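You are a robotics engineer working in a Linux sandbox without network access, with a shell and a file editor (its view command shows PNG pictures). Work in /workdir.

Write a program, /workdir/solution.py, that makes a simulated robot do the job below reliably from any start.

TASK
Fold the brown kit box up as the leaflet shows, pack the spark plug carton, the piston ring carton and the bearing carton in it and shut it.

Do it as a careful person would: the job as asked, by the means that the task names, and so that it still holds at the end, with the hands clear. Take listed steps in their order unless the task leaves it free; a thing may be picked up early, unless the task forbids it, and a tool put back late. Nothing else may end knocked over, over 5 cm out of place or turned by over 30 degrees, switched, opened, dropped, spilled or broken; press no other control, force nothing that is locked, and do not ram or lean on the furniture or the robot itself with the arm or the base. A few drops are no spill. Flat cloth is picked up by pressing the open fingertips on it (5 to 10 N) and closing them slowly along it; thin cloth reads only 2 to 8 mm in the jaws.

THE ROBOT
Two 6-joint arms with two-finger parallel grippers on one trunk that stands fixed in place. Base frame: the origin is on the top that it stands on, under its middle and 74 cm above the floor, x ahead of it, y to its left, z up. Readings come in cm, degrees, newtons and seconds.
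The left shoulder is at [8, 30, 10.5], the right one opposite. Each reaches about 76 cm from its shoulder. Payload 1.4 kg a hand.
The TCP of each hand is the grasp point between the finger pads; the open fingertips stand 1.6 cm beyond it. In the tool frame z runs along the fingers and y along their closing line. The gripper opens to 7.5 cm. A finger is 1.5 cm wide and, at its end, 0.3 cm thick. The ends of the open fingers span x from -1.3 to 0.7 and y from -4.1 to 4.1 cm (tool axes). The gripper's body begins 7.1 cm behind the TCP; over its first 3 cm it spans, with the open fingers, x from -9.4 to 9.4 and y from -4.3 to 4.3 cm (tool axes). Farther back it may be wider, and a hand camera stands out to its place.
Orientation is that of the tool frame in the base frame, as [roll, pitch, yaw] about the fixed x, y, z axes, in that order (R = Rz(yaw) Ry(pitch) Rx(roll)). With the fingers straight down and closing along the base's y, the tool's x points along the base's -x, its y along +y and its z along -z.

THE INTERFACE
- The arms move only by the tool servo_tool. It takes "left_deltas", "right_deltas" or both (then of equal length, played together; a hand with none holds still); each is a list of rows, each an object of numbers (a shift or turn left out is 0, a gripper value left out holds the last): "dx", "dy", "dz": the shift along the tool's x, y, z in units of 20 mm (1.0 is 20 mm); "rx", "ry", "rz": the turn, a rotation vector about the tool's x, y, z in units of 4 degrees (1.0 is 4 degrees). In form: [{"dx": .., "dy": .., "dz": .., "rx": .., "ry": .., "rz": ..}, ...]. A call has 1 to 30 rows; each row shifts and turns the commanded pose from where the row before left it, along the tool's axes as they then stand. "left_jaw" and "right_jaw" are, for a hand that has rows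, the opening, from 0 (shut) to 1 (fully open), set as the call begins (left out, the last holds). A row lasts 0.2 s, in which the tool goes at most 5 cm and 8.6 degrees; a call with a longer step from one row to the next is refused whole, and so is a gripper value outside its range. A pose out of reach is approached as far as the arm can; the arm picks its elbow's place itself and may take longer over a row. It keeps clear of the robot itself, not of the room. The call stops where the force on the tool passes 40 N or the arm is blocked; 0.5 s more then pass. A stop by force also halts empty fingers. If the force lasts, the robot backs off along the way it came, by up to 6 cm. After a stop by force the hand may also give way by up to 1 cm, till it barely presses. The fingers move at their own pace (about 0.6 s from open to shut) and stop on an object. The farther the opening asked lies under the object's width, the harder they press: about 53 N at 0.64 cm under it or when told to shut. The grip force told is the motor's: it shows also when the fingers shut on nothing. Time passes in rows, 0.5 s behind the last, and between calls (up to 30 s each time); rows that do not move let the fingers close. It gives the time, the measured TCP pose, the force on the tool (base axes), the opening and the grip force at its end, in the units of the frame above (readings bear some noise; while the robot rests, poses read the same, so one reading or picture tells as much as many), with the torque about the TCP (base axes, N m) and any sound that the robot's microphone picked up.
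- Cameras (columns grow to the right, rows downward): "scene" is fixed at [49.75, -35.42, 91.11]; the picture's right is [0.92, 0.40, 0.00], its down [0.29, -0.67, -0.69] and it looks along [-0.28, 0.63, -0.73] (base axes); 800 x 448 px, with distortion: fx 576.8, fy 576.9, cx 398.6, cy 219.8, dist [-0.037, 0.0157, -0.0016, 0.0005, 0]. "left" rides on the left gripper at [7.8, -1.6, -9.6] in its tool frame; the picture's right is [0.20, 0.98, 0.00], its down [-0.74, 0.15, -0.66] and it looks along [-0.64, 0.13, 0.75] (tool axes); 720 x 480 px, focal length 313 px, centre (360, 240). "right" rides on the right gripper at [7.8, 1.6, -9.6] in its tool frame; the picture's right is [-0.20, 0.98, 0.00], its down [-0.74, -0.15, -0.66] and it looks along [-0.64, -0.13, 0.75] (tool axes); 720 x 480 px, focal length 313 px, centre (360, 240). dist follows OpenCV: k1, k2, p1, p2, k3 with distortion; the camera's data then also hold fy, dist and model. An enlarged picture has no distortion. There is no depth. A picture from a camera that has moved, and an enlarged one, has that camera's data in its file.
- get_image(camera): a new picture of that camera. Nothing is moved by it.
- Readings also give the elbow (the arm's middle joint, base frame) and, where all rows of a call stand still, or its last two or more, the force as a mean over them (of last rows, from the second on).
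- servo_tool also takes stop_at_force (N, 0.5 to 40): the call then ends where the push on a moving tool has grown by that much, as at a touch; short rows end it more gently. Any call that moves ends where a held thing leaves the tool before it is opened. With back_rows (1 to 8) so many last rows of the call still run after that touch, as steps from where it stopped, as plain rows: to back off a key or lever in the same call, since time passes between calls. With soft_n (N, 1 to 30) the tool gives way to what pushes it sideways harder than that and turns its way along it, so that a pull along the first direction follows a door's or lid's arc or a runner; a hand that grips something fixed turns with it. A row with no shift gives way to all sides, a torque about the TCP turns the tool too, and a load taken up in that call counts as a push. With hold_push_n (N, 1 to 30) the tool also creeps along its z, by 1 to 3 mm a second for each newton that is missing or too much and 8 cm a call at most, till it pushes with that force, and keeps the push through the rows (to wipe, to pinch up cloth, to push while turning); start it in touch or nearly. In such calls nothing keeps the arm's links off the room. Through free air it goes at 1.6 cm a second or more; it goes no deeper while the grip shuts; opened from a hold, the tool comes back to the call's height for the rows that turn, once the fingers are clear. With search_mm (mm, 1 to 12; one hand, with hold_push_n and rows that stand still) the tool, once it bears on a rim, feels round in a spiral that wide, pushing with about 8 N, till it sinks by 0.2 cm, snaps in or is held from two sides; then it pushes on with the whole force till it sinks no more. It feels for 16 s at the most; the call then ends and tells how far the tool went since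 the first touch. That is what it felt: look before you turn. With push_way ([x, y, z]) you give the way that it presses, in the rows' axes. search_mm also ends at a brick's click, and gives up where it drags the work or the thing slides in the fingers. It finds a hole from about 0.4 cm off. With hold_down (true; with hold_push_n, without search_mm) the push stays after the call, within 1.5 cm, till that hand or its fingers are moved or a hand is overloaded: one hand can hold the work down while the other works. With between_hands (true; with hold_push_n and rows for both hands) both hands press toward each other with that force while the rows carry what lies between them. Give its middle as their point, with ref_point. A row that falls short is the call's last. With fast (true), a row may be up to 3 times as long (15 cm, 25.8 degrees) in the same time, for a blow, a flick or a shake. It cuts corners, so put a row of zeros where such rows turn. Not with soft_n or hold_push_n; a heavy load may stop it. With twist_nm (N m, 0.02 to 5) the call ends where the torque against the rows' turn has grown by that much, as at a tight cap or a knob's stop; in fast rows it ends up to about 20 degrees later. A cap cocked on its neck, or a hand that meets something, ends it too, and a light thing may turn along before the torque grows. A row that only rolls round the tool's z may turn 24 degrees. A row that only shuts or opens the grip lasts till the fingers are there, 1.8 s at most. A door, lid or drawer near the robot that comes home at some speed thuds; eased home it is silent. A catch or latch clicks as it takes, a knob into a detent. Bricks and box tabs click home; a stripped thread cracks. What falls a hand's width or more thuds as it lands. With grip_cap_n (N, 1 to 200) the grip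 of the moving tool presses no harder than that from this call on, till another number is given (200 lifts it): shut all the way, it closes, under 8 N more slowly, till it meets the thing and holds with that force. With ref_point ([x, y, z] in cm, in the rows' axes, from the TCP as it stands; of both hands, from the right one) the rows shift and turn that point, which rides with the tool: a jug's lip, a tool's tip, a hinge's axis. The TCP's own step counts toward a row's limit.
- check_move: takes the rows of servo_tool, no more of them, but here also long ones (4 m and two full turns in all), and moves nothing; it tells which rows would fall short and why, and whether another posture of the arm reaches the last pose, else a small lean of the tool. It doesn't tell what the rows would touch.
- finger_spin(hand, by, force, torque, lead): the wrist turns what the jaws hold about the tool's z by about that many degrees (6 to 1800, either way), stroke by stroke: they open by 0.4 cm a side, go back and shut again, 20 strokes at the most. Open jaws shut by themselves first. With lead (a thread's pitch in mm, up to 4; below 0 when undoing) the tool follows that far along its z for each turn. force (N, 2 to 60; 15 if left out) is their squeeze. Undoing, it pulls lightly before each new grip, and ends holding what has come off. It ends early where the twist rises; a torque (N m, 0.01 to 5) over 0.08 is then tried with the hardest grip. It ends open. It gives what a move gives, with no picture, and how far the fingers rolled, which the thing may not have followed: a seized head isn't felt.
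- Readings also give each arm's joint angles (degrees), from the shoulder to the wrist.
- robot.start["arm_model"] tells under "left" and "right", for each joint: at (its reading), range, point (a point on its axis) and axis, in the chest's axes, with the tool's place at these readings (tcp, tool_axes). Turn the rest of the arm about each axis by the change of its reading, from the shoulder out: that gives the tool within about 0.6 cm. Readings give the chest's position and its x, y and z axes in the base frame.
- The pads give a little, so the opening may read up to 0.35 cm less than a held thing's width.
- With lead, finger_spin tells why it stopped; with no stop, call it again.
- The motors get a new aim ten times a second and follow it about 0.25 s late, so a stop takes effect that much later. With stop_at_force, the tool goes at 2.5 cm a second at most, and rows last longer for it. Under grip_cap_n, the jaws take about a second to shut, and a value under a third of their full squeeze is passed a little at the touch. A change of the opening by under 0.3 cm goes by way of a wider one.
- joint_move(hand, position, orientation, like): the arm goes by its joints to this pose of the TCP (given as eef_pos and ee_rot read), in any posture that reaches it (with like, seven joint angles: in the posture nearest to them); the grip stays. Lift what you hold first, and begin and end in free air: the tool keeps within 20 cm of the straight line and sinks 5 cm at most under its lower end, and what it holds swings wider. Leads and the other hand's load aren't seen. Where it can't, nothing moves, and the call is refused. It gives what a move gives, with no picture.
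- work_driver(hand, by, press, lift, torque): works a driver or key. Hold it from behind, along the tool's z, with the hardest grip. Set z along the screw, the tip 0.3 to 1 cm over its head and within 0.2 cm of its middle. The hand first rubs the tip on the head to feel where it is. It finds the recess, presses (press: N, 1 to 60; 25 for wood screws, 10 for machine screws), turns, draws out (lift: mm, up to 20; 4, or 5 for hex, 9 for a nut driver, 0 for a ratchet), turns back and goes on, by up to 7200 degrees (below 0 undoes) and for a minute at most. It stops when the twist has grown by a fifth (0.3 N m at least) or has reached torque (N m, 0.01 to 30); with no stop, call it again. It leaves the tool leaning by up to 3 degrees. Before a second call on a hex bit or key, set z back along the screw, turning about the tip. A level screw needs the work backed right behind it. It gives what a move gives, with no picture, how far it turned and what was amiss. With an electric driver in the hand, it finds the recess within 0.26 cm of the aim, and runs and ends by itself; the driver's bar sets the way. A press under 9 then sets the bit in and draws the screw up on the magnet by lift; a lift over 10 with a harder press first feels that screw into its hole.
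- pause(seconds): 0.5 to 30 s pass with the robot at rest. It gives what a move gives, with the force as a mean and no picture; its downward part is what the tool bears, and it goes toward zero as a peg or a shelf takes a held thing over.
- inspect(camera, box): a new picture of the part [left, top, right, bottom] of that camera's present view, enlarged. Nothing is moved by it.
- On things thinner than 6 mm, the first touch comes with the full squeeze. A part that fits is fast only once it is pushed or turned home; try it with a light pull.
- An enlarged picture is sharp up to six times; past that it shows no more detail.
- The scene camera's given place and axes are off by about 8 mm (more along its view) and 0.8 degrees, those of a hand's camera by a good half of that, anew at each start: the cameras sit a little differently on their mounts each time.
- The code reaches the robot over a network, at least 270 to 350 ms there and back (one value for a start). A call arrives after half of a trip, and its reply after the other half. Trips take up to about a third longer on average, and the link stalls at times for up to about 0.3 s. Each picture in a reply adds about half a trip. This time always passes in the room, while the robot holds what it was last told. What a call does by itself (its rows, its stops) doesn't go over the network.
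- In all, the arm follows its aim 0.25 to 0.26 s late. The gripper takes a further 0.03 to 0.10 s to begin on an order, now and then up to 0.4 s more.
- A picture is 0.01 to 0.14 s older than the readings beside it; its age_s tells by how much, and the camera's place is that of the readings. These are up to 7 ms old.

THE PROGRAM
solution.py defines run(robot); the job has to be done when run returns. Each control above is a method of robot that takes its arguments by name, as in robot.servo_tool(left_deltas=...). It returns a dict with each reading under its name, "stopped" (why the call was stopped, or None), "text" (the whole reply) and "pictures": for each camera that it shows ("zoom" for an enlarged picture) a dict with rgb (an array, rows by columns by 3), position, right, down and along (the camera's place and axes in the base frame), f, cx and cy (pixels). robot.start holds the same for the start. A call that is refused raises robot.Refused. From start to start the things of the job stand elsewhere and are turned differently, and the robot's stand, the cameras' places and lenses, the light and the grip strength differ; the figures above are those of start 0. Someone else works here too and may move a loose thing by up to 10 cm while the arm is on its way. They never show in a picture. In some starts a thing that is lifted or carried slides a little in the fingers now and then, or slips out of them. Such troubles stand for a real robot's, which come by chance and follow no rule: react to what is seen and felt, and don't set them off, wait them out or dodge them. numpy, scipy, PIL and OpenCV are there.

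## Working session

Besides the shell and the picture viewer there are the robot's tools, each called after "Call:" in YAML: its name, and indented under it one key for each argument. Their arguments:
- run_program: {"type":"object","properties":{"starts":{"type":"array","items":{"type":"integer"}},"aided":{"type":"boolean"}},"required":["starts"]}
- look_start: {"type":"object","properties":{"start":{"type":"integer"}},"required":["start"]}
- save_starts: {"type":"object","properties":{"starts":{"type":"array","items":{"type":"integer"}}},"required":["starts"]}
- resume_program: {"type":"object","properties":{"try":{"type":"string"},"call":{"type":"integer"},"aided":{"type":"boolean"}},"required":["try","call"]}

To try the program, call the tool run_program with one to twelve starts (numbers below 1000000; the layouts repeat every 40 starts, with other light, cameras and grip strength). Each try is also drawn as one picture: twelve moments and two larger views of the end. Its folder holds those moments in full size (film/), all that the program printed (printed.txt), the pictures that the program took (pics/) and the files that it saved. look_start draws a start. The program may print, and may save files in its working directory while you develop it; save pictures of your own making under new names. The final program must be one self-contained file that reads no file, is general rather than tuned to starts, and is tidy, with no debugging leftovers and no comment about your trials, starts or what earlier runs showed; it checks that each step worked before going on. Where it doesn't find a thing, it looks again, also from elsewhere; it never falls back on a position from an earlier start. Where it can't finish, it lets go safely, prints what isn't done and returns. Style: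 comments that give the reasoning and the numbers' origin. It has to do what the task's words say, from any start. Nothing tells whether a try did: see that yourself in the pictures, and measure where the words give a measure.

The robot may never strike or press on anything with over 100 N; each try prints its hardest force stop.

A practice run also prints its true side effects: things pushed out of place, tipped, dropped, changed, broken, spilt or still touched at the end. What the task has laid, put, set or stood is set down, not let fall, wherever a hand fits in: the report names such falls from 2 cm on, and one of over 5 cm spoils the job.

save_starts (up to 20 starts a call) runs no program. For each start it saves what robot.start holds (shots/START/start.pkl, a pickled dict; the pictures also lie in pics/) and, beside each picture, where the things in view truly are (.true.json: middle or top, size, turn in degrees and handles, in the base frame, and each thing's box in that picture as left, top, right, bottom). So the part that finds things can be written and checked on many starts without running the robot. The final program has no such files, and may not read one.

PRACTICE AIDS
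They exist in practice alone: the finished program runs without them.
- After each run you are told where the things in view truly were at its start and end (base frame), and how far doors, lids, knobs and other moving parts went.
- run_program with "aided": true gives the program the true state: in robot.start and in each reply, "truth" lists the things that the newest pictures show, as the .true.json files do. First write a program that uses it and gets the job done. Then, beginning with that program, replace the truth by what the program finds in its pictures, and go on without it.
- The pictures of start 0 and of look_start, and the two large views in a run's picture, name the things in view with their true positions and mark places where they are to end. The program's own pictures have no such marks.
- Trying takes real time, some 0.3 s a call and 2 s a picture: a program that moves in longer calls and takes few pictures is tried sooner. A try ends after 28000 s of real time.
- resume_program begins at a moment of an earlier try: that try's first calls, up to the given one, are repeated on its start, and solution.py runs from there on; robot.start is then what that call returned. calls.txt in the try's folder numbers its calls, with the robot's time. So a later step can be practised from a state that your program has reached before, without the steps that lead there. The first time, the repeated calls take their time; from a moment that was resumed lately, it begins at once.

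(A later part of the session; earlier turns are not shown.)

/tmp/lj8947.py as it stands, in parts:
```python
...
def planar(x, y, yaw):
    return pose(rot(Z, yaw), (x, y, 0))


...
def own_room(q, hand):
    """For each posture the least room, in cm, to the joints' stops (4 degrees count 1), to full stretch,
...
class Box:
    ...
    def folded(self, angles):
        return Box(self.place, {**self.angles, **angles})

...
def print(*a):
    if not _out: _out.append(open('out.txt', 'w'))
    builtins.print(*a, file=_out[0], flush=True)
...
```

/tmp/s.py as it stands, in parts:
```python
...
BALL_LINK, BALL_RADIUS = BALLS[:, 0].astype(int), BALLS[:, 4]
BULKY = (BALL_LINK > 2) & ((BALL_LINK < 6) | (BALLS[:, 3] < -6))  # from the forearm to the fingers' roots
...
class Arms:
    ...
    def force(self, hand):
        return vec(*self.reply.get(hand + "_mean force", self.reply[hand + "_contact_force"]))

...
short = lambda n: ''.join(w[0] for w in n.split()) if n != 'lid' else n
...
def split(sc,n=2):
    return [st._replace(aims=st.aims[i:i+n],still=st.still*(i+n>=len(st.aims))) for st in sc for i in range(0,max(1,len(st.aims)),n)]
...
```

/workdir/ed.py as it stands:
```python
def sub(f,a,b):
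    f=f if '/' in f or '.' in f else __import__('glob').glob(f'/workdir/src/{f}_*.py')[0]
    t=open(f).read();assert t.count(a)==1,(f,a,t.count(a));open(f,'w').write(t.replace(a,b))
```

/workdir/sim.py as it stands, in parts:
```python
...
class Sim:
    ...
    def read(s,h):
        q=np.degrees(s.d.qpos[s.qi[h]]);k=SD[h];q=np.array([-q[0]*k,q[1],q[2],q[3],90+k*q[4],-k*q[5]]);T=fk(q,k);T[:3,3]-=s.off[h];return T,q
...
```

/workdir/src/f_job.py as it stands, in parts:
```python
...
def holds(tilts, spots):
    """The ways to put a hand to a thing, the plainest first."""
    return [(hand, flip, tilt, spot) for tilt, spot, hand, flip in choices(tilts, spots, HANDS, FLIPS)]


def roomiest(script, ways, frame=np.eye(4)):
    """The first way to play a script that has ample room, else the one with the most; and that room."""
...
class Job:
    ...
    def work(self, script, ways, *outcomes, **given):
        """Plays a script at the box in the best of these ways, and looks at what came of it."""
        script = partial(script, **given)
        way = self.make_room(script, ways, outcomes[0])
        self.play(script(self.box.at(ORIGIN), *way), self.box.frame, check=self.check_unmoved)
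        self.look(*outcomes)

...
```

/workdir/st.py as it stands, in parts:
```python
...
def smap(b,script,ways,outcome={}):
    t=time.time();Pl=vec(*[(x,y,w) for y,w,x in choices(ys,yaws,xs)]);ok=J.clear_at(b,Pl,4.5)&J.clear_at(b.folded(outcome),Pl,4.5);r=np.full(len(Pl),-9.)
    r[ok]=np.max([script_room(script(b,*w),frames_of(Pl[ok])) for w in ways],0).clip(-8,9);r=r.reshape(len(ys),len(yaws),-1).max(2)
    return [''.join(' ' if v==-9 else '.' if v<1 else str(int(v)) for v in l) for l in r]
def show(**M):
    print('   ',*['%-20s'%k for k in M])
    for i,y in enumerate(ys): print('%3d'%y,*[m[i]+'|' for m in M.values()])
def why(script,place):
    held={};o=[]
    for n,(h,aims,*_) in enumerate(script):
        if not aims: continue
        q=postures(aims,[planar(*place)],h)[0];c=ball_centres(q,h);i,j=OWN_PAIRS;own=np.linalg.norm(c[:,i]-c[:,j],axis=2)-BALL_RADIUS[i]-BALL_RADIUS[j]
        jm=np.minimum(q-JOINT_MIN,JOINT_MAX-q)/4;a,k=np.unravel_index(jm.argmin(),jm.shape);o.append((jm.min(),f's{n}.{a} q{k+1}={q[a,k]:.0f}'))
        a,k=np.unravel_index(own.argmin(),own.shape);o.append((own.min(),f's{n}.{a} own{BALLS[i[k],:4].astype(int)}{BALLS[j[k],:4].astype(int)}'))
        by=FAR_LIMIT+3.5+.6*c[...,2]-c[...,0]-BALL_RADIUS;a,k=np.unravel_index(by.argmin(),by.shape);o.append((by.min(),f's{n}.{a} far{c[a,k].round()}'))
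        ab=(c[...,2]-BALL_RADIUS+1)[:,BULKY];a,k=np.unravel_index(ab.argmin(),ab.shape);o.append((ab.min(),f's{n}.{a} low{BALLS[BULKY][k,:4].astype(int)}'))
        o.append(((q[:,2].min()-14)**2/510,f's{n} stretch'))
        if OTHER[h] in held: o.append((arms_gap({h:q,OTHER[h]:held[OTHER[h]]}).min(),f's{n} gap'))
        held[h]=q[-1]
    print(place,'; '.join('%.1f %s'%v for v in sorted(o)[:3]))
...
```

```bash
cd /workdir; cat sim.py; cat lay.py; python3 lay.py
```

```text
"""local replica: python3 sim.py START [solution.py]"""
import mujoco,numpy as np,json,glob,sys,os,runpy,cv2,pickle,collections
from scipy.spatial.transform import Rotation as Rot
from kin import ik,fk
import plan
S=lambda *a:' '.join('%.6f'%(v/100) for v in np.ravel(a))
SD={'left':1,'right':-1}
def model(box,tray,mu=.8,mf=1.,kc=.02):
    meshes=[];H={}
    def prism(name,P,o):
        P=np.array(P,float)-o
        if len(P)==2: return f'<geom name="{name}" class="card" type="box" pos="{S(*P.mean(0),0)}" size="{S(*abs(P[1]-P[0])/2,.15)}"/>'
        meshes.append(f'<mesh name="{name}" vertex="{S([[*p,z] for p in P for z in(-.15,.15)])}"/>');return f'<geom name="{name}" class="card" type="mesh" mesh="{name}"/>'
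    def panel(name,o,po,axis,P,length,kids=''):
        H[name]=length
        return f'<body name="{name}" pos="{S(o[0]-po[0],o[1]-po[1],0)}"><joint name="{name}" axis="{axis}" stiffness="{kc*length}" damping="{.0004*length}" armature="{3e-6*length}" frictionloss="{.048*kc*length}" solimpfriction=".999 .9999 .001" solreffriction=".004 1" range="-90 178"/>{prism(name,P,o)}{kids}</body>'
    b=''.join(prism(f'base{i}',P,(0,0)) for i,P in enumerate(([(-9.15,-6.03),(9.15,6.9)],[(-9.15,-6.9),(9.15,-6.48)])));wings=''
    for n,s in(('left',-1),('right',1)):
        o=(9.15*s,0)
        ears=''.join(panel(f'{n} {m} ear',(9.15*s,6.57*t),o,f'{t} 0 0',np.array([(10,6.57),(9.4,7.3),(9.4,12.55),(13.25,12.55),(14.3,10.55),(14.3,6.57)])*(s,t),4.9) for m,t in(('front',-1),('back',1)))
        b+=panel(n+' side',o,(0,0),f'0 {-s} 0',[(9.15*s,-6.57),(14.46*s,6.57)],13.1,ears)
        wings+=panel(n+' lid wing',(8.68*s,18),(0,12.22),f'0 {-s} 0',np.array([(8.7,12.9),(10.3,13.7),(11.7,15.2),(13.2,17.8),(13.2,22.55),(8.7,24.3)])*(s,1),11.4)
    b+=panel('front wall',(0,-6.9),(0,0),'-1 0 0',[(-9.25,-6.9),(9.25,-12.21)],18.4,panel('wall top',(0,-12.21),(0,-6.9),'-1 0 0',[(-8.85,-12.21),(8.85,-12.88)],17.7,panel('inner wall',(0,-12.88),(0,-12.21),'-1 0 0',[(-8.82,-12.88),(8.82,-12.88),(8.55,-17.95),(-8.55,-17.95)],17.6,''.join(prism(f'tab{k}',[(3.3*k,-17.95),(6.75*k,-18.25)],(0,-12.88)) for k in(1,-1)))))
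    b+=panel('back wall',(0,6.9),(0,0),'1 0 0',[(-9.15,6.9),(9.15,12.22)],18.3,panel('lid',(0,12.22),(0,6.9),'1 0 0',[(-8.68,12.22),(8.68,25.02)],17.6,wings+panel('lid flap',(0,25.02),(0,12.22),'1 0 0',[(-8.2,25.02),(8.2,25.02),(7.05,29.5),(-7.05,29.5)],16.4)))
    w=f'<body name="base" pos="{S(box[0],box[1],.15)}" euler="0 0 {box[2]}"><freejoint name="base"/>{b}</body>'
    rim=''.join(f'<geom type="box" pos="{S(x,y,.5)}" size="{S(a,c,.5)}" mass=".02" rgba=".2 .2 .2 1"/>' for x,y,a,c in((6.35,0,.15,12.5),(-6.35,0,.15,12.5),(0,12.35,6.5,.15),(0,-12.35,6.5,.15)))
    w+=f'<body name="spares tray" pos="{S(tray[0],tray[1],0)}" euler="0 0 {tray[2]}"><freejoint/><geom type="box" pos="0 0 .002" size=".065 .125 .002" mass=".1" rgba=".2 .2 .2 1"/>{rim}</body>'
    a=np.radians(tray[2])
    for n,y,sz,c in(('spark plug',8.2,(8.6,2.2,2.2),'1 1 0'),('piston ring',.4,(5.6,5.6,1.7),'0 0 1'),('bearing',-8,(4.4,3.4,2),'0 1 0')):
        w+=f'<body name="{n} carton" pos="{S(tray[0]-y*np.sin(a),tray[1]+y*np.cos(a),.4+sz[2]/2)}" euler="0 0 {tray[2]}"><freejoint/><geom type="box" size="{S(np.array(sz)/2)}" mass=".06" rgba="{c} 1"/></body>'
    eq=act=''
    for k in(1,-1): meshes.append(f'<mesh name="f{k}" vertex="{S([(x,k*y,1.6-z) for x,t,z in((.6,.3,0),(-.6,.3,0),(.7,1.7,5.6),(-5.6,1,5.6),(-2,2,5.6),(.7,2.2,8.7),(-6.5,2.2,8.7)) for y in(0,t)])}"/>')
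    for h,s in SD.items():
        def link(i,pos,ax,m,com,fr,kids):
            sp=''.join(f'<geom class="arm" size="{S(p[3])}" pos="{S(p[:3]*(1,s,1)+((4.4,0,16.6) if i==6 else 0))}"/>' for p in plan.P[plan.L==i] if not(i==6 and p[2]>-6))
            return f'<body name="{h}{i}" pos="{S(pos)}" gravcomp="1"><joint name="{h}{i}" axis="{ax}" armature="{.032 if i<4 else .002}" frictionloss="{fr}" damping="{5 if i<4 else 1.5}" solimpfriction=".99 .999 .001"/><inertial pos="{S(com)}" mass="{m}" diaginertia=".001 .001 .001"/>{sp}{kids}</body>'
        f=''.join(f'<body name="{h} finger{k}" pos=".044 0 .166" gravcomp="1"><joint name="{h}f{k}" type="slide" axis="0 {k} 0" range="0 .0375" armature="1" damping="30" solreflimit=".005 1"/><geom class="arm" type="mesh" mesh="f{k}" mass=".07" priority="2" friction="{mf} .003" condim="4" rgba=".3 .3 .35 1"/></body>' for k in(1,-1))
        e=np.radians(13.76)
        w+=link(1,(6,30*s,10.5),'0 0 1',.3,(0,0,0),.45,link(2,(2,0,0),'0 1 0',1.4,(0,0,13),.7,link(3,(0,0,26.4),'0 1 0',1,(-5,0,12),.8,link(4,(-25.23*np.sin(e),0,25.23*np.cos(e)),'0 1 0',.45,(-4,0,6),.1,link(5,(0,0,7.4),'-1 0 0',.4,(0,0,1),.06,link(6,(0,0,0),'0 0 1',.6,(0,0,7),.05,f))))))
        eq+=f'<joint joint1="{h}f1" joint2="{h}f-1" solref=".004 1" solimp=".99 .999 .001"/>'
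        act+=''.join(f'<position joint="{h}{i}" kp="{80 if i<4 else 10}"/>' for i in range(1,7))+f'<position joint="{h}f1" kp="30000" kv="300" forcerange="-80 80"/>'
    eq+=''.join(f'<joint name="{n}" joint1="{n}" polycoef="1.5708 0 0 0 0" active="false" solref=".005 1" solimp=".99 .999 .001"/>' for n in('front wall','wall top','inner wall'))
    xml=f'''<mujoco><option timestep=".002" cone="elliptic" impratio="10" integrator="implicitfast" noslip_iterations="2"><flag multiccd="enable"/></option><default><geom friction=".4" solref=".005 1" solimp=".98 .999 .001" contype="1" conaffinity="3"/><default class="card"><geom density="200" friction="{mu}" rgba=".8 .6 .35 1"/></default><default class="arm"><geom contype="2" conaffinity="0" rgba=".7 .7 .8 1"/></default></default>
<asset>{''.join(meshes)}</asset><worldbody><geom type="plane" size="1 1 1" priority="1" rgba=".5 .55 .5 1"/><geom class="arm" type="cylinder" size=".022 .3" pos="0 0 .31"/>{w}</worldbody><equality>{eq}</equality><actuator>{act}</actuator></mujoco>'''
    return mujoco.MjModel.from_xml_string(xml),H
def layout(n):
    T={}
    for f in glob.glob(f'/workdir/shots/{n%40}/pics/*.true.json'):
        for t in json.load(open(f))['things']: T[t['name']]=t
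    g=lambda k:(*T[k]['centre'][:2],T[k]['yaw']) if k in T else (25,45,0)
    return g('brown kit box'),g('spares tray')
class Sim:
    class Refused(Exception):pass
    def __init__(s,box,tray,err=0,seed=0,**k):
        s.m,s.len=model(box,tray,**k);s.H=list(s.len);s.kc=k.get('kc',.02);s.peak=np.zeros(len(s.H));m=s.m;s.ji=[m.joint(n).id for n in s.H];s.d=d=mujoco.MjData(m);s.hi=np.array([m.joint(n).qposadr[0] for n in s.H]);s.rng=np.random.default_rng(seed)
        s.qi={h:[m.joint(f'{h}{i}').qposadr[0] for i in range(1,7)] for h in SD};s.ci={'left':0,'right':7};s.cmd={};s.jaw={h:1 for h in SD}
        s.off={h:s.rng.normal(0,1,3)*err*(1,1,.6) if 0 else s.rng.normal(0,1,3)*err*np.array([1,1,.6]) for h in SD}
        for h in SD:
            s.cmd[h]=fk(np.array([.5,25.3,76.8,78.6,89.6,.6]),SD[h]);d.qpos[s.qi[h]]=d.ctrl[s.ci[h]:s.ci[h]+6]=s.toq(s.cmd[h],h)
            d.joint(h+'f1').qpos=d.joint(h+'f-1').qpos=d.ctrl[s.ci[h]+6]=.0375
        s.frames=[];s.touch=collections.Counter();s.snd='';s.worst=9;s.wait(.1);s.start=s.rep()
    def toq(s,T,h):
        T=T.copy();T[:3,3]+=s.off[h];q=np.radians(ik(T,SD[h])[0]);k=SD[h];return np.array([-q[0]*k,q[1],q[2],q[3],k*(q[4]-np.pi/2),-k*q[5]])
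    def read(s,h):
        q=np.degrees(s.d.qpos[s.qi[h]]);k=SD[h];q=np.array([-q[0]*k,q[1],q[2],q[3],90+k*q[4],-k*q[5]]);T=fk(q,k);T[:3,3]-=s.off[h];return T,q
    def wait(s,t,goal={}):
        m,d=s.m,s.d;n=max(1,round(t/.02));c0=d.ctrl.copy()
        for i in range(n):
            for h in SD:
                c=s.ci[h]
                if h in goal: d.ctrl[c:c+6]=c0[c:c+6]+(goal[h]-c0[c:c+6])*(i+1)/n
                x=d.joint(h+'f1').qpos[0];lim=m.actuator_forcerange[c+6,1]/30000+.0012
                d.ctrl[c+6]=np.clip(d.ctrl[c+6]+np.clip((s.jaw[h]*.0375 if s.jaw[h] else -.003)-d.ctrl[c+6],-.0012,.0012),x-lim,x+lim)
            mujoco.mj_step(m,d,10)
            a=np.degrees(d.qpos[s.hi]);r=np.degrees(m.qpos_spring[s.hi])
            s.peak=np.maximum(s.peak,abs(a));el=19+.32*np.maximum(s.peak,28);Ty=s.kc*.575*np.array([s.len[n] for n in s.H])*(1+.25*np.clip((70-s.peak)/40,0,1))
            r=r+np.maximum(a-el-r,0)*.01;r=np.where(a>-12,np.clip(r,a-el*1.15,np.maximum(a+16,0)),np.minimum(r,a+28))
            m.qpos_spring[s.hi]=np.radians(r);m.jnt_stiffness[s.ji]=Ty/np.radians(el)
            if not s.__dict__.get('clicked'):
                g=lambda n:np.degrees(d.joint(n).qpos[0]);f,t,w=g('front wall'),g('wall top'),g('inner wall')
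                if f>83 and f+t+w>267 and t>78: s.clicked=1;s.snd='\nsound: click'
            if i%5==4:
                for j,c in enumerate(d.contact):
                    f=np.zeros(6);mujoco.mj_contactForce(m,d,j,f);a,b=sorted(m.body(m.geom_bodyid[g]).name for g in c.geom)
                    if (a[-1].isdigit() and 'finger' not in a or b[-1].isdigit() and 'finger' not in b) and f[0]>.05: s.touch[a,b]=max(s.touch[a,b],round(float(f[0]),1))
    def contacts(s):
        m,d=s.m,s.d;o=collections.Counter()
        for j,c in enumerate(d.contact):
            f=np.zeros(6);mujoco.mj_contactForce(m,d,j,f);o['/'.join(sorted(m.body(m.geom_bodyid[g]).name for g in c.geom))]+=f[0]
        return {k:round(float(v),1) for k,v in o.items() if v>.3 and 'world' not in k and 'tray' not in k}
    def rep(s,text=''):
        m,d=s.m,s.d;r=dict(stopped=None,clock=d.time,pictures={},truth=[])
        if s.touch: text+='\nARM TOUCH '+str(dict(s.touch));s.touch.clear()
        r['text']='clock'+text+s.snd;s.snd=''
        for h in SD:
            T,q=s.read(h);jp,jr=np.zeros((2,3,m.nv));mujoco.mj_jac(m,d,jp,jr,T[:3,3]/100,m.body(h+'6').id);dof=[m.joint(f'{h}{i}').dofadr[0] for i in range(1,7)];c=s.ci[h]
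            F=-np.linalg.solve(np.r_[jp,jr][:,dof].T,d.actuator_force[c:c+6])
            r.update({h+'_eef_pos':T[:3,3].round(2).tolist(),h+'_ee_rot':Rot.from_matrix(T[:3,:3]).as_euler('xyz',degrees=True).round(1).tolist(),h+'_contact_force':F[:3].round(1).tolist(),h+'_ft_torque':F[3:].round(2).tolist(),h+'_opening':round(float(d.joint(h+'f1').qpos[0])*200,2),h+'_grasp_force':round(abs(float(d.actuator_force[c+6]))/2,1),h+'_joint angles':np.insert(q,2,0).tolist()})
        for n in['base','spares tray','spark plug carton','piston ring carton','bearing carton']:
            R=d.body(n).xmat.reshape(3,3);r['truth'].append(dict(name=n.replace('base','brown kit box'),centre=(d.body(n).xpos*100).round(1).tolist(),yaw=round(float(np.degrees(np.arctan2(R[1,0],R[0,0])))),tilt=round(float(np.degrees(np.arccos(min(1,R[2,2])))))))
        r['truth']+=[dict(name='brown kit box '+n,now=round(float(np.degrees(d.qpos[i])),1)) for n,i in zip(s.H,s.hi)]
        return r
    def servo_tool(s,**k):
        hs=[h for h in SD if h+'_deltas' in k];s.wait(.15);text='';worst=(.5,'')
        for h in hs:
            s.jaw[h]=k.get(h+'_jaw',s.jaw[h])
            if 'grip_cap_n' in k: s.m.actuator_forcerange[s.ci[h]+6]=np.array([-2,2])*min(42,k['grip_cap_n'])
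        assert len(k[hs[0]+'_deltas'])<=30
        for i in range(len(k[hs[0]+'_deltas'])):
            for h in hs:
                r=k[h+'_deltas'][i];D=np.eye(4);D[:3,3]=[2*r.get(a,0) for a in('dx','dy','dz')];v=[4*r.get(a,0) for a in('rx','ry','rz')];D[:3,:3]=Rot.from_rotvec(v,degrees=True).as_matrix()
                if np.linalg.norm(v)>8.6 or np.linalg.norm(D[:3,3])>5: raise s.Refused('row too long')
                s.cmd[h]=s.cmd[h]@D;mg,q=plan.margins([s.cmd[h]],SD[h]);ap=plan.apart([s.cmd['left']],[s.cmd['right']])[0]
                worst=min(worst,(min(mg.min(),ap),f'\nTIGHT {h} row {i} q{q[0].round()} joint,reach,own {mg[0].round(1)} apart {ap:.1f}'))
                if mg[0,:2].min()<0: text='\n'+h+' hand out of reach'
            if text:
                for h in hs: s.cmd[h]=s.read(h)[0]
                break
            s.wait(.2,{h:s.toq(s.cmd[h],h) for h in hs})
        s.wait(.25);r=s.rep(text+worst[1]);s.wait(.15);return r
    def pause(s,seconds): s.wait(min(seconds,2));return s.rep()
    def get_image(s,camera): s.wait(.2);return dict(s.rep(),pictures={camera:None})
    def check_move(s,**k): return dict(text='every row is in reach')
    def snap(s,label='',az=-30,el=20,dist=55,at=(0,0,5),fov=38):
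        """view in the box frame: az 0 looks from +x"""
        m,d=s.m,s.d;R=d.body('base').xmat.reshape(3,3);yaw=np.arctan2(R[1,0],R[0,0]);a,e=np.radians(az)+yaw,np.radians(el);w,h=320,240
        u=-np.array([np.cos(a)*np.cos(e),np.sin(a)*np.cos(e),np.sin(e)]);p=d.body('base').xpos+Rot.from_euler('z',yaw).apply(at)/100-u*dist/100
        rt=np.cross(u,[0,0,1]);rt/=np.linalg.norm(rt);dn=np.cross(u,rt);f=w/2/np.tan(np.radians(fov/2));xx,yy=np.meshgrid(np.arange(w)-w/2,np.arange(h)-h/2)
        V=(u+xx[...,None]*rt/f+yy[...,None]*dn/f).reshape(-1,3);g=np.zeros(w*h,'i4');D=np.zeros(w*h);N=np.zeros(w*h*3)
        for i in range(m.ngeom): n=m.body(m.geom_bodyid[i]).name;m.geom_group[i]=3 if n[-1] in'12345' and 'finger' not in n or m.geom_type[i]==5 else 0
        mujoco.mj_multiRay(m,d,p,V.ravel(),np.array([1,1,1,0,0,0],'u1'),1,-1,g,D,N,w*h,10)
        im=(m.geom_rgba[g,2::-1]*(.55+.45*N.reshape(-1,3)@(-u*.4+rt*.45+[0,0,.7]))[:,None]*255).clip(0,255).reshape(h,w,3).astype('u1');g=g.reshape(h,w)
        im[1:][g[1:]!=g[:-1]]=0;im[:,1:][g[:,1:]!=g[:,:-1]]=0;im=np.ascontiguousarray(im);cv2.putText(im,label,(3,14),0,.45,(0,255,255),1);s.frames.append(im)
    def film(s):
        F=s.frames
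        if F: F=F+[F[0]*0]*(-len(F)%4);cv2.imwrite('/workdir/v/a.png',np.vstack([np.hstack(F[i:i+4]) for i in range(0,len(F),4)]))
    def fold(s,rest,lock=False):
        for n,a in rest.items():
            for k,i in zip(s.H,s.hi):
                if k.endswith(n): s.d.qpos[i],s.m.qpos_spring[i]=np.radians(np.broadcast_to(a,2));s.peak[s.H.index(k)]=(abs(np.ravel(a)[-1])+19)/.68
        s.d.eq_active[-3:]=lock;s.wait(.5);s.start=s.rep()
import json,glob,numpy as np
for n in range(40):
    T={}
    for f in glob.glob(f'shots/{n}/pics/*.true.json'):
        for t in json.load(open(f))['things']: T[t['name']]=t
    g=lambda k:'%3.0f %3.0f %4.0f'%(*T[k]['centre'][:2],T[k]['yaw']) if k in T else '     ?      '
    oth=[(k[:8],np.round(t.get('centre',t.get('top',[0,0]))[:2]).astype(int).tolist()) for k,t in T.items() if not any(w in k for w in('box','tray','carton'))]
    print(n,'|',g('brown kit box'),'|',g('spares tray'),'|',*oth)
0 |  22  23  112 |  23  55   41 |
1 |  16  -7  103 |  24  30 -151 |
2 |  20  -7   59 |  30  23  155 |
3 |  21 -16   85 |  29  12   97 |
4 |  24 -35   97 |  27   4 -110 |
5 |  15   4  -75 |  29 -20   87 | ('blue wor', [57, -30]) ('red work', [57, 50])
6 |  26 -37   63 |      ?       |
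7 |  16   7  -94 |  24 -27    7 | ('red work', [57, 40]) ('blue wor', [57, -40])
8 |  19  13  -59 |  24 -14   87 | ('blue wor', [57, -20])
9 |  20  -5   58 |  27  19  -90 |
10 |  17   8  -88 |  27 -25 -130 | ('blue wor', [57, -30]) ('red work', [57, 50])
11 |  26 -38 -160 |  25   6   53 |
12 |  25 -20  105 |  29  14  104 |
13 |  22  -7   92 |  31  29    4 |
14 |  18  47  -12 |  21   6   -3 | ('blue wor', [57, 0])
15 |  27 -10  138 |  32  26   13 |
16 |  22 -20   95 |  18  14   96 |
17 |  21  -2 -163 |  29  32 -134 |
18 |  22 -22  108 |  24  11  -56 |
19 |  26  -1 -164 |  24  37 -170 |
20 |  29  12 -149 |      ?       |
21 |  20   4 -129 |  27 -34    0 | ('red work', [57, 40]) ('blue wor', [57, -40])
22 |  18   6  -82 |  25 -33  -12 | ('red work', [57, 40]) ('blue wor', [57, -40])
23 |  20 -15   93 |  20  12  -84 |
24 |  16   4 -114 |  28 -24   80 | ('blue wor', [57, -30]) ('red work', [57, 50])
25 |  24 -22  102 |  15  14  -95 |
26 |  20 -12  155 |  24  23  180 |
27 |  22 -22   72 |  22   8 -119 |
28 |  22 -39 -175 |  18   7 -159 |
29 |  23  -9   74 |  29  23 -137 |
30 |  20  -9   70 |  24  18  -84 |
31 |  22 -49  144 |  18  -3   16 |
32 |  30 -31 -165 |      ?       |
33 |  18  10  -77 |  24 -28 -171 | ('blue wor', [57, -30]) ('red work', [57, 50])
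34 |  27 -27 -156 |  30  22  -91 |
35 |  16  47  176 |  27   5   20 | ('blue wor', [57, 0])
36 |  22 -20   95 |  27   9    6 |
37 |  25 -26  163 |  24  15  -78 |
38 |  18  -6  104 |  26  25  167 |
39 |  21  -5  125 |  30  29 -165 |
```

View /workdir/start0/pics/000_scene.png

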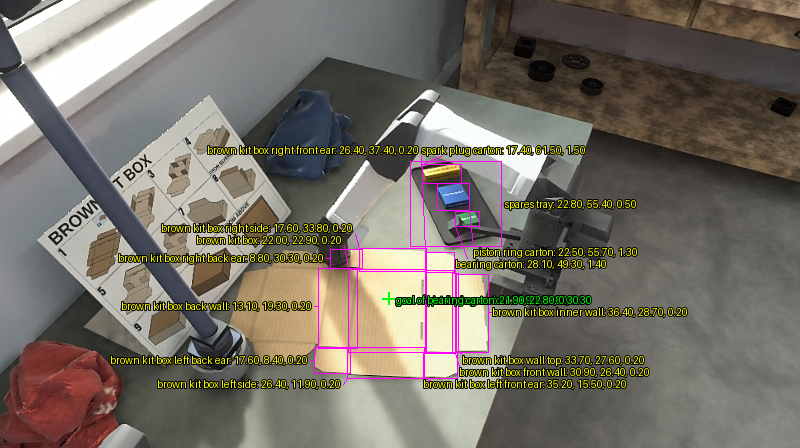

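```bash
cd /workdir; cp -r src old/src8; cat > /tmp/e.py <<'EOF'
import sys;sys.path.insert(0,'/workdir')
from ed import sub
sub('a','''def own_room(q, hand):
    """For each posture the least room, in cm, to the joints' stops (4 degrees count 1), to full stretch,
    to the robot itself and to what stands round the work."""''','''def own_room(q, hand, only_aimed=False):
    """For each posture the least room, in cm, to the joints' stops (4 degrees count 1), to full stretch,
    to the robot itself and, if the arm really gets there, to what stands round the work."""''')
sub('a','''np.c_[own, beyond, above].min(1))''','''(own if only_aimed else np.c_[own, beyond, above]).min(1))''')
sub('e','own_room(q, hand), arms','own_room(q, hand, loaded), arms')
EOF
python3 /tmp/e.py
cat > /tmp/m1.py <<'EOF'
__name__='x';exec(open('st.py').read())
ys=np.arange(-12,31,3);yaws=np.arange(-180,180,15);xs=np.arange(16,35,2)
PW=holds((0,-10,10),(0,-3,3));CW=holds((0,-20,20),(0,-3,3));short=lambda n:''.join(w[0] for w in n.split())
pc=lambda b,n,top,k=1:{short(n)+'_pinch':smap(b,partial(pinch_up,name=n),[w for w in PW if k or not w[3]]),short(n)+'_crease':smap(b.folded({n:24}),partial(crease_over,name=n,top=top),[w for w in CW if k or not w[3]],{n:90})}
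show(iw=smap(flat,partial(pinch_up,name='inner wall'),PW),**pc(flat,'left side',155),**pc(flat,'right side',155))
show(**pc(locked,'left lid wing',158,0),**pc(locked,'right lid wing',158,0),**pc(locked,'lid flap',112))
EOF
time python3 /tmp/m1.py
```

```text
    iw                   ls_pinch             ls_crease            rs_pinch             rs_crease           
-12                         |                         |                         |                         |                         |
 -9                         |                         |                         |                         |                         |
 -6                         |                         |                         |                         |                         |
 -3                  7777   |                  1333   |                  ....   |                  4441   |                  ...    |
  0          ..12477777777  |          .123333433344  |            ..........1  |          577777753333.  |          111.111....    |
  3          .233367777777  |          1.13433444445  |            ...........  |          577777763313.  |          111.1111....   |
  6    .     .243447777777  |    7     1113354455556  |    1       ..........1  |    .     5777777742112  |          .11.1111.....  |
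  9   ..     .2545477667777 |   76     ..134655565557 |   11       ..........11 |   1.     56777777532122 |   .      .11.11111. ... |
 12 42..     .25555576676776| 6766     ..1246655665566| .111       .. ........11| 2321     556677764321122| .  .     .11.11111.  ...|
 15 52..     .15665566666666| 6555     ...146766765555| ..11        .  1......11| 1432     555676665421111| .  .     ..1..11111   ..|
 18 62..     125765555655666| 6544     ...125666765555| ...1        .   .1....1.| 1233     3556556665211..| .        ......1111   ..|
 21 62..     236766555555566| 5432     ....13555666555| ....        .    1......| .111     335555655521.1.| .        ......1111    .|
 24 63..     .35776655555466| 541.     .....2444656555| ....        .    11.....| ....     434555445531.1.| .        .......111     |
 27 63..     .15676655555455| 54..     ......334545655| ....        .     1.....| ....     344554445531...| .        .........1     |
 30 64..     ..4667655555555| 541.     ......123544665| ....        .     11....| ....     145555444542.1.| .        .........1     |
    llw_pinch            llw_crease           rlw_pinch            rlw_crease           lf_pinch             lf_crease           
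-12             2           |             .           |             6           |             .           |             2           |             5           |
 -9           33233  ...    |           .....  .      |           56676  2..    |           .....  .      |           75212  ...    |           55543  .11    |
 -6          ..1133...1..   |          ..........     |          355656611...   |          ..........     |          7764212.....   |          355531.....    |
 -3           .1124......   |           ...... ..     |           5555542....   |           .........     |           775311.....   |           5553......    |
  0           .1.122...1.   |           ...... ...    |           45554321...   |           ..........    |           76621......   |         . 5553.......   |
  3          .1....1....2   |          ............   |          5555521.1...   |          ...........    |          676531......   |         .24553   ....   |
  6    3     11.1...1..116  |    .     .............. |    .     55455....1...  |    .     .............  |    7     667642......2  |    3    .14554.  .....  |
  9   56     211......12156 |   ..     ..... ........ |   32     55545....1...3 |   ..     ......... .... |   77     666651......12 |   55    ..2453  .11. 13 |
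 12 6667     2111......21477| ....     ..... .........| 2455     555441....1..14| ....     ......... .....| 2467     666651......232| 5555     .13531 .11  224|
 15 6467      111......22477| ....      .... .........| 3456      55542......1.4| ...1      ........  ....| 3257      56662......144| 5555      .243  ..1. 224|
 18 64         11.....143477| ..         ...  ........| 25         5543......1.4| ..         .......   ...| 33         6663.....1235| 55         .332  .. .223|
 21 65         211....133577| ..         ...   .......| 25         5552.......14| ..         .......   ...| 44         5664....11145| 45         .142  .. .122|
 24 65         221.....32577| ..         ...    ......| 35         66531......13| ..         .......    ..| 54         57651....1356| 25         ..31  ... .11|
 27 75         321.....12466| ..         ...    ......| 35         56552.......3| ..         .......    ..| 65         67663....2457| 24         ..13  ....1..|
 30 65         4321.....1356| ..         ....    .....| 23         576541......3| ..         .......    ..| 76         67765.....467| 12         ...31 ... 1..|
real	1m32.630s
user	1m23.094s
sys	0m6.820s
```

```bash
cd /workdir; cat > /tmp/e.py <<'EOF'
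import sys;sys.path.insert(0,'/workdir')
from ed import sub
sub('a','''    above = (centres[..., 2] - BALL_RADIUS + 1)[:, BULKY]''','''    above = 5 * (centres[..., 2] - BALL_RADIUS + 1)[:, BULKY]  # heights are known much better than the rest''')
EOF
python3 /tmp/e.py
cat > /tmp/m1.py <<'EOF'
__name__='x';exec(open('st.py').read())
ys=np.arange(-12,31,3);yaws=np.arange(-180,180,15);xs=np.arange(16,35,2)
CW=holds((0,-12,12,-20,20),(0,-3,3));short=lambda n:''.join(w[0] for w in n.split())
pc=lambda b,n,top,k=1:{short(n)+'_crease':smap(b.folded({n:24}),partial(crease_over,name=n,top=top),[w for w in CW if k or not w[3]],{n:90})}
show(**pc(flat,'left side',155),**pc(flat,'right side',155),**pc(locked,'left lid wing',158,0),**pc(locked,'right lid wing',158,0))
for b,n,top,pl in ((flat,'left side',155,(24,3,20)),(flat,'right side',155,(24,3,20)),(flat,'left side',155,(27.6,-6.8,20)),(flat,'right side',155,(27.6,-6.8,20)),(locked,'left lid wing',158,(27.8,17.2,159)),(locked,'right lid wing',158,(20.8,14.2,-151))):
    sc=partial(crease_over,b.folded({n:24}),name=n,top=top);w,r=roomiest(sc,CW,planar(*pl));print(n,w,round(r,1));why(sc(*w),pl)
EOF
time python3 /tmp/m1.py
```

```text
    ls_crease            rs_crease            llw_crease           rlw_crease          
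-12                         |                         |             .           |             .           |
 -9                         |                         |           .....  .      |           2..13  .      |
 -6                         |                         |          ..........     |          .2...22...     |
 -3                  ....   |                  ...    |           ...... ..     |           ....12...     |
  0            ..........1  |          351.155....    |           ...... ...    |           .....1....    |
  3            ...........  |          142.1452....   |          ............   |          ...........    |
  6    4       ..........3  |          .41.1453.....  |    .     ............2. |    .     .............  |
  9   34       ..........14 |   .      .31.13551. ... |   22     ..... ......13 |   ..     ......... .... |
 12 .133       .. ........41| .  .     .21.13452.  ...| ..11     ..... ......231| ....     ......... .....|
 15 ..22        .  1......21| .  .     ..1..23531   ..| ...1      .... ......131| ...3      ........  ....|
 18 ...1        .   .1....1.| .        ......2342   ..| ..         ...  ......41| ..         .......   ...|
 21 ....        .    2......| .        ......1232    .| ..         ...   .....41| ..         .......   ...|
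 24 ....        .    11.....| .        .......124     | ..         ...    ....41| ..         .......    ..|
 27 ....        .     2.....| .        ........13     | ..         ...    ....31| ..         .......    ..|
 30 ....        .     21....| .        .........2     | ..         ....    ....1| ..         .......    ..|
left side ('left', -1, -12, -3) -0.8
(24, 3, 20) -3.2 s0.0 own[  6   4  -1 -12][  0  -6 -30   5]; -3.2 s1.0 own[  6   4  -1 -12][  0  -6 -30   1]; -2.8 s4.0 q4=99
right side ('left', 1, -20, 3) 0.5
(24, 3, 20) 0.5 s1.0 far[52. 14. 14.]; 0.6 s3.9 low[  6   8  -2 -11]; 0.8 s0.0 q4=85
left side ('right', 1, -12, -3) -0.3
(27.6, -6.8, 20) -6.5 s4.0 q4=114; -4.5 s3.9 q4=106; -0.4 s3.9 low[ 4 -7  0  7]
right side ('left', 1, -20, -3) -2.7
(27.6, -6.8, 20) -2.7 s0.0 q4=99; -1.9 s1.0 far[55. -2. 15.]; -1.6 s1.0 q4=95
left lid wing ('right', -1, 20, 3) 3.2
(27.8, 17.2, 159) -0.4 s3.9 low[  6   8  -2 -11]; 1.1 s4.0 low[  6   8  -2 -11]; 3.2 s0.0 q4=75
right lid wing ('left', -1, 20, 0) 1.0
(20.8, 14.2, -151) -0.9 s3.9 low[ 6  0  2 -8]; 1.0 s1.0 own[  6   8  -2 -11][  0  -6 -30  -2]; 1.4 s4.0 low[ 6  0  2 -8]
real	0m21.324s
user	0m20.305s
sys	0m0.976s
```

```bash
cd /workdir; ls runs | head -60; ls runs/034*; cat runs/034*/out.txt | cut -c1-220 | head -60; ls -t x old
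```

```text
003_start4
004_start17
005_start4
006_start17
007_start17
008_start13
009_start15
010_start15
011_start15
012_start15
013_start15
014_start15
015_start15
016_start15
017_start15
018_start15
019_start15
020_start15
021_start15
022_start15
023_start15
024_start15
025_start15
026_start15
027_start15
028_start15
029_start15
030_start15
031_start15
032_start15
033_start15
034_start15
035_start15
036_start15
037_start15
038_start15
039_start15
040_start15
041_start15
042_start15
043_start15
044_start15
045_start15
046_start15
047_start15
048_start15
049_start14
049_start15
049_start2
049_start24
049_start29
049_start31
049_start4
049_start7
calls.txt
film
film.png
log.pkl
out.txt
pics
printed.txt
solution.py
3 look | [28.1,-6.9,0.2] 0.0  ls=73 rs=74 
goal [28. -7. 20.] [4.76] here -0.6
11 look | [27.6,-6.8,0.2] 20.0  ls=76 rs=73 
17 top M0.31 l c[-5.9,0.6,-1.9] r[-6.0,-0.0,1.0] F[-0.4,0.4,7.3] o0.22 | [27.4,-7.7,0.2] 18.0  ls=150 lbe=-35 lfe=-35 rs=73 
22 look | [27.3,-7.1,0.2] 20.0  ls=89 lbe=-16 rs=73 lfe=-16 
28 top M0.26 l c[6.7,3.4,-1.6] r[6.9,2.9,1.0] F[-1.0,0.6,8.3] o0.22 | [27.0,-7.2,0.2] 18.0  rs=154 rbe=-48 rfe=-48 ls=88 lbe=-16 
33 look | [26.5,-7.4,0.2] 19.0  ls=88 lbe=-16 rbe=-24 rs=90 rfe=-24 
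clock 234.6
old:
src8
src7
src6

x:
sv.py
r14.py
lid5.py
t.py
lid4.py
r13.py
lid3.py
lid2.py
lid.py
r12.py
r11.py
roll3.py
r10.py
lib.py
roll2.py
roll.py
r9.py
r8.py
ear.py
r7.py
r6.py
r5.py
tip.py
r4.py
r3.py
r2.py
r1.py
scoop.py
side.py
```

```bash
cd /workdir; grep -n "def crease_over" -A22 runs/034*/solution.py runs/043*/solution.py | cut -d- -f2- | cut -c1-200; tail -25 runs/034*/solution.py | cut -c1-260; cat runs/043*/out.txt | cut -c1-200
```

```text
runs/034_start15/solution.py:477:def crease_over(box, name, hand, flip, tilt, y=0, top=155):
478-    hold, angle, width = Hold(box.crease(name), flip, tilt), box.angles[name], WIDTHS[name]
479-    taking = (scoop if angle < 45 else grip_wall)(box, name, hand, flip, tilt, y)
480-    return taking + [
481-        Step(hand, [hold.along(a, 2.3, y, push=vec(1, 0, min(0, 80 - a) / 12))
482-                    for a in np.linspace(max(54, angle), top, 10)], still=24),
483-        Step(hand, [hold.along(a, 2.5, y) for a in np.linspace(top, 108, 5)]),
484-        Step(hand, [hold.along(96, 3, y)], jaw=4, still=1),
485-        Step(hand, [hold.along(90, width + 2.5, y)])]
486-
487-
488-def pin_down(hand, flip, y, tilt, press=20):
489-    hold = Hold(np.eye(4), flip, tilt)
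490-    return [Step(hand, [hold.at(0, y, 8)], jaw=0.5),
491-            Step(hand, [hold.at(0, y, 0.4), hold.at(0, y, 0.1, push=-press * Z)], step=1.5)]
492-
493-
494-def wipe_ear(box, name, hand, flip, tilt):
495-    s, e = np.sign(PANELS[name][1])
496-    side = box.angles[PANELS[name][0]]
497-    hold, radius = Hold(np.eye(4), flip, -e * tilt), 4.2
498-
499-    def at(angle, z=1.8, force=0):
-
runs/043_start15/solution.py:490:def crease_over(box, name, hand, flip, tilt, y=0, top=155):
491-    hold, angle, width = Hold(box.crease(name), flip, tilt), box.angles[name], WIDTHS[name]
492-    taking, rest = (scoop if angle < 45 else grip_wall)(box, name, hand, flip, tilt, y), 0.68 * top - 17
493-    return taking + [
494-        Step(hand, [hold.along(a, 2.3, y, push=vec(1, 0, min(0, 80 - a) / 12))
495-                    for a in np.linspace(max(54, angle), top, 10)], still=24),
496-        Step(hand, [hold.along(a, 2.5, y) for a in np.linspace(top, rest + 20, 5)]),
497-        Step(hand, [hold.along(rest + 8, 3, y)], jaw=4, still=1),
498-        Step(hand, [hold.along(rest + 2, width + 2.5, y)])]
499-
500-
501-def pin_down(hand, flip, y, tilt, press=20):
502-    hold = Hold(np.eye(4), flip, tilt)
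503-    return [Step(hand, [hold.at(0, y, 8)], jaw=0.5),
504-            Step(hand, [hold.at(0, y, 0.4), hold.at(0, y, 0.1, push=-press * Z)], step=1.5)]
505-
506-
507-def wipe_ear(box, name, hand, flip, tilt, top=143):
508-    s, e = np.sign(PANELS[name][1])
509-    side = box.angles[PANELS[name][0]]
510-    hold, radius, opening = Hold(np.eye(4), flip, -e * tilt), 4.2, 4.5
511-
512-    def at(angle, z=1.5, force=0):
def park(a, h): a.travel(h, from_wrist_terms(vec(-10, 30, 16, 10, 90, 0), h))
P=globals().get('P',{})
class TrueEyes:
    verbose=0;view={}
    def __init__(e,s): e.s=s
    def look(e,names):
        s=e.s;seen=set()
        for c in('scene',getattr(e,'h','left'),OTHER[getattr(e,'h','left')]):
            s.see(c);seen|=set(s.now)
            if seen>={'brown kit box',*names}: break
        s.now={k:s.truth[k] for k in seen};s.say('look');t=s.truth.get('spares tray',dict(centre=(28,48),yaw=18));return s.box(),(*t['centre'][:2],t['yaw'])
    def note(e,step):
        e.h=step.hand
        if e.verbose: e.s.say('  step',step.hand,**e.view)
def job(s,a):
    j=Job(a,TrueEyes(s));j.look(*FOLDS);return j
def split(sc,n=2):
    return [st._replace(aims=st.aims[i:i+n],still=st.still*(i+n>=len(st.aims))) for st in sc for i in range(0,max(1,len(st.aims)),n)]
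def setup():
    r=Sim((28,-7,0),(28.5,48,18));r.fold({'side':74});return r
def exp(s,a):
    j=job(s,a)
    j.eyes.note=lambda st:(setattr(j.eyes,'h',st.hand),st.still==24 and (s.see(st.hand),s.say(f'top M{np.linalg.norm(s.last[st.hand+"_ft_torque"]):.2f}',st.hand),s.zoom(apply(j.box.frame,(0,0,4)),22)))
    ways = [(hand, flip, tilt, y) for tilt, y, hand, flip in choices((0, -20, 20), (0, -3, 3), HANDS, FLIPS)]
    for n in('left side','right side'): j.work(lambda box: [crease_over(box, n, *way) for way in ways]);j.look(n)
3 look | [29.8,-4.8,0.2] 18.0  llw=23 wt=81 lbe=81 rs=91 ls=89 iw=98 rbe=82 
goal [ 28.  17. 160.] [2.36] here -0.1
10 look | [27.8,17.2,0.2] 159.0  llw=23 wt=81 lbe=81 rs=91 ls=91 iw=98 rbe=82 
20 look | [28.0,17.0,0.2] 158.0  llw=93 wt=81 lbe=81 iw=98 ls=91 rbe=82 
goal [ 30.  14. 170.] [4.12] here 0.0
28 look | [29.0,14.4,0.2] 169.0  llw=93 wt=81 lbe=81 rs=91 ls=91 iw=98 rbe=82 
36 look | [28.8,14.4,0.2] 170.0  llw=93 wt=81 lbe=81 rs=91 iw=98 rlw=23 fw=90 
goal [  22.   14. -150.] [1.91] here -0.3
44 look | [20.8,14.2,0.2] -151.0  llw=93 wt=81 lbe=81 rs=91 ls=92 iw=98 rlw=23 rbe=82 
53 look | [19.9,13.1,0.2] -151.0  llw=93 wt=81 lbe=80 rs=91 ls=91 iw=98 rlw=92 rbe=82 
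61 look | [19.9,13.2,0.2] -151.0  llw=93 wt=81 lbe=80 ls=91 lf=27 rlw=92 rbe=82 fw=90 
70 look | [19.2,13.6,0.2] -151.0  llw=93 wt=81 lbe=80 ls=91 lf=64 rlw=92 rbe=82 fw=90 
goal [  26.   14. -170.] [3.72] here -1.4
77 look | [24.8,13.5,0.2] -170.0  llw=93 wt=81 lbe=80 rs=91 ls=92 iw=98 lf=64 rlw=92 rbe=82 
85 look | [24.3,17.2,0.2] -161.0  llw=93 wt=81 lbe=82 rs=91 iw=98 ls=91 lf=64 rlw=92 rbe=82 
goal [  26.   17. -170.] [3.69] here 0.7
93 look | [24.7,16.9,0.2] -169.0  llw=93 wt=81 lbe=82 rs=91 ls=92 iw=98 lf=64 rlw=92 rbe=82 
101 look | [24.1,20.2,0.2] -178.0  llw=93 wt=81 lbe=82 rs=91 iw=98 ls=91 lf=60 rlw=92 rbe=84 
106 look | [24.1,20.2,0.2] -178.0  llw=93 wt=81 lbe=82 rs=91 iw=98 ls=91 lf=60 rbe=84 fw=90 
clock 968.2
```

```bash
cd /workdir; cat >> st.py <<'EOF'
EOF
python3 - <<'EOF'
import sys;sys.path.insert(0,'/workdir')
from ed import sub
sub('/workdir/st.py',"""    for i,y in enumerate(ys): print""","""    print('   ',*[''.join('0' if w==0 else '|' if w%90==0 else '-' for w in yaws)+' ']*len(M))
    for i,y in enumerate(ys): print""")
sub('/workdir/st.py',"'%-20s'%k","k.ljust(len(yaws)+1)")
sub('/workdir/st.py',"(c[...,2]-BALL_RADIUS+1)[:,BULKY]","5*(c[...,2]-BALL_RADIUS+1+9*np.array([a.force.any() for a in aims])[:,None])[:,BULKY]")
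EOF
cat > /tmp/m1.py <<'EOF'
__name__='x';exec(open('st.py').read())
ys=np.arange(-9,25,3);yaws=np.arange(-180,180,10);xs=np.arange(16,35,2)
CW=holds((0,-12,12,-20,20),(0,-3,3));short=lambda n:''.join(w[0] for w in n.split())
def pc(b,n,top,k=1):
    W=[w for w in CW if k or not w[3]];W1=[w for w in holds((0,-15,15,-30,30),(0,-3,3)) if k or not w[3]]
    return {short(n)+'_1':smap(b.folded({n:24}),partial(crease_over,name=n,top=115),W1,{n:60}),short(n)+'_2':smap(b.folded({n:62}),partial(crease_over,name=n,top=top),W,{n:90})}
show(**pc(flat,'left side',155),**pc(flat,'right side',155));show(**pc(locked,'left lid wing',158,0),**pc(locked,'right lid wing',158,0))
EOF
time python3 /tmp/m1.py
```

```text
    ls_1                                  ls_2                                  rs_1                                  rs_2                                 
    |--------|--------0--------|--------  |--------|--------0--------|--------  |--------|--------0--------|--------  |--------|--------0--------|-------- 
 -9                                     |                                     |                                     |                                     |
 -6                                     |                           ....      |                                     |                                     |
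 -3                          235675     |                         .......2    |                          85422      |              22          .....      |
  0                 ....122 22345798    |                 .....11........1    |              69985258999975432      |              .4531.13554......      |
  3                 .....22 12245898    |                 ......1.........    |              589862579999765322     |              .3431.135552......     |
  6      6          .....222.12468999   |      3          ....111.........5   |              4798624677888542211.   |              .24311134563........   |
  9    654          ......32..23579999  |    442       .  .....22.1.......55  |    .         479862356677744 .....  |    ..        ..33112345652........  |
 12 134432          .... .32.1.346889986| 122443         ......23111......4431| .   .        369861344455644   .....| ..  ..       ..231122455541.  ......|
 15 123321          ....  21..1125779975| .12222          ....  5322......132.| .   ..       468751233444534    ....| ..   .       ...2..122355421   .....|
 18 1122.1           ...   .112113677873| ..1111          ....    432......1..| .    .       257731122333434     ...| ..           .......12333432    ....|
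 21 .111..           ..1    .23211345651| ......          ....     221........| .            13651.111222223       .| ..           ........1222332     ...|
 24 ..11..            .1     .3311.2343.| ......           ...      221.......| .            .143...11121213       .| ..           .........112224      ..|
    llw_1                                 llw_2                                 rlw_1                                 rlw_2                                
    |--------|--------0--------|--------  |--------|--------0--------|--------  |--------|--------0--------|--------  |--------|--------0--------|-------- 
 -9                21..1..    .         |                .......    ..        |                4531335    .         |                42.1234    .         |
 -6               21..11... .21.        |               .......... ...        |               144112233432..        |               33....233.....        |
 -3                ....1...  22..       |                ......... .....      |                21..122232211.       |               1......222.....       |
  0                ......... 111.1      |                ...............      |                ....1121221.111      |               ........1.......      |
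  3              1.............1122     |              ...................    |              31.....11..11..22      |              .................      |
  6              ................2342.  |              .....................  |              22......1......12.     |              ................. .    |
  9    433       ..........1.....13555  |    444       ........ .........134  |    221       .............. .121..  |    ...       .....................  |
 12 .35433       1....... .......1266653| ..3444       ........ ..........3332| 1.2221       .........1....  ..11..1| ..2221       .............  ........|
 15 ...133         ...... ........148764| ...444         ......  .........3332| 123223         ............   ..1...| ..2343        .............  .......|
 18 ...             1....  .......128984| ...1            .....   ........2431| 113             ...........    ..2..| ..1            ...........    ......|
 21 ...             21...    ......27985| ...             .....    .......1431| 113             ...........     ..2.| ..1             ...........    .....|
 24 ...             321..     ....126985| ...             .....      ......431| 112             ...........     ...2| ...             ..........      ....|
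real	0m53.842s
user	0m49.976s
sys	0m3.643s
```

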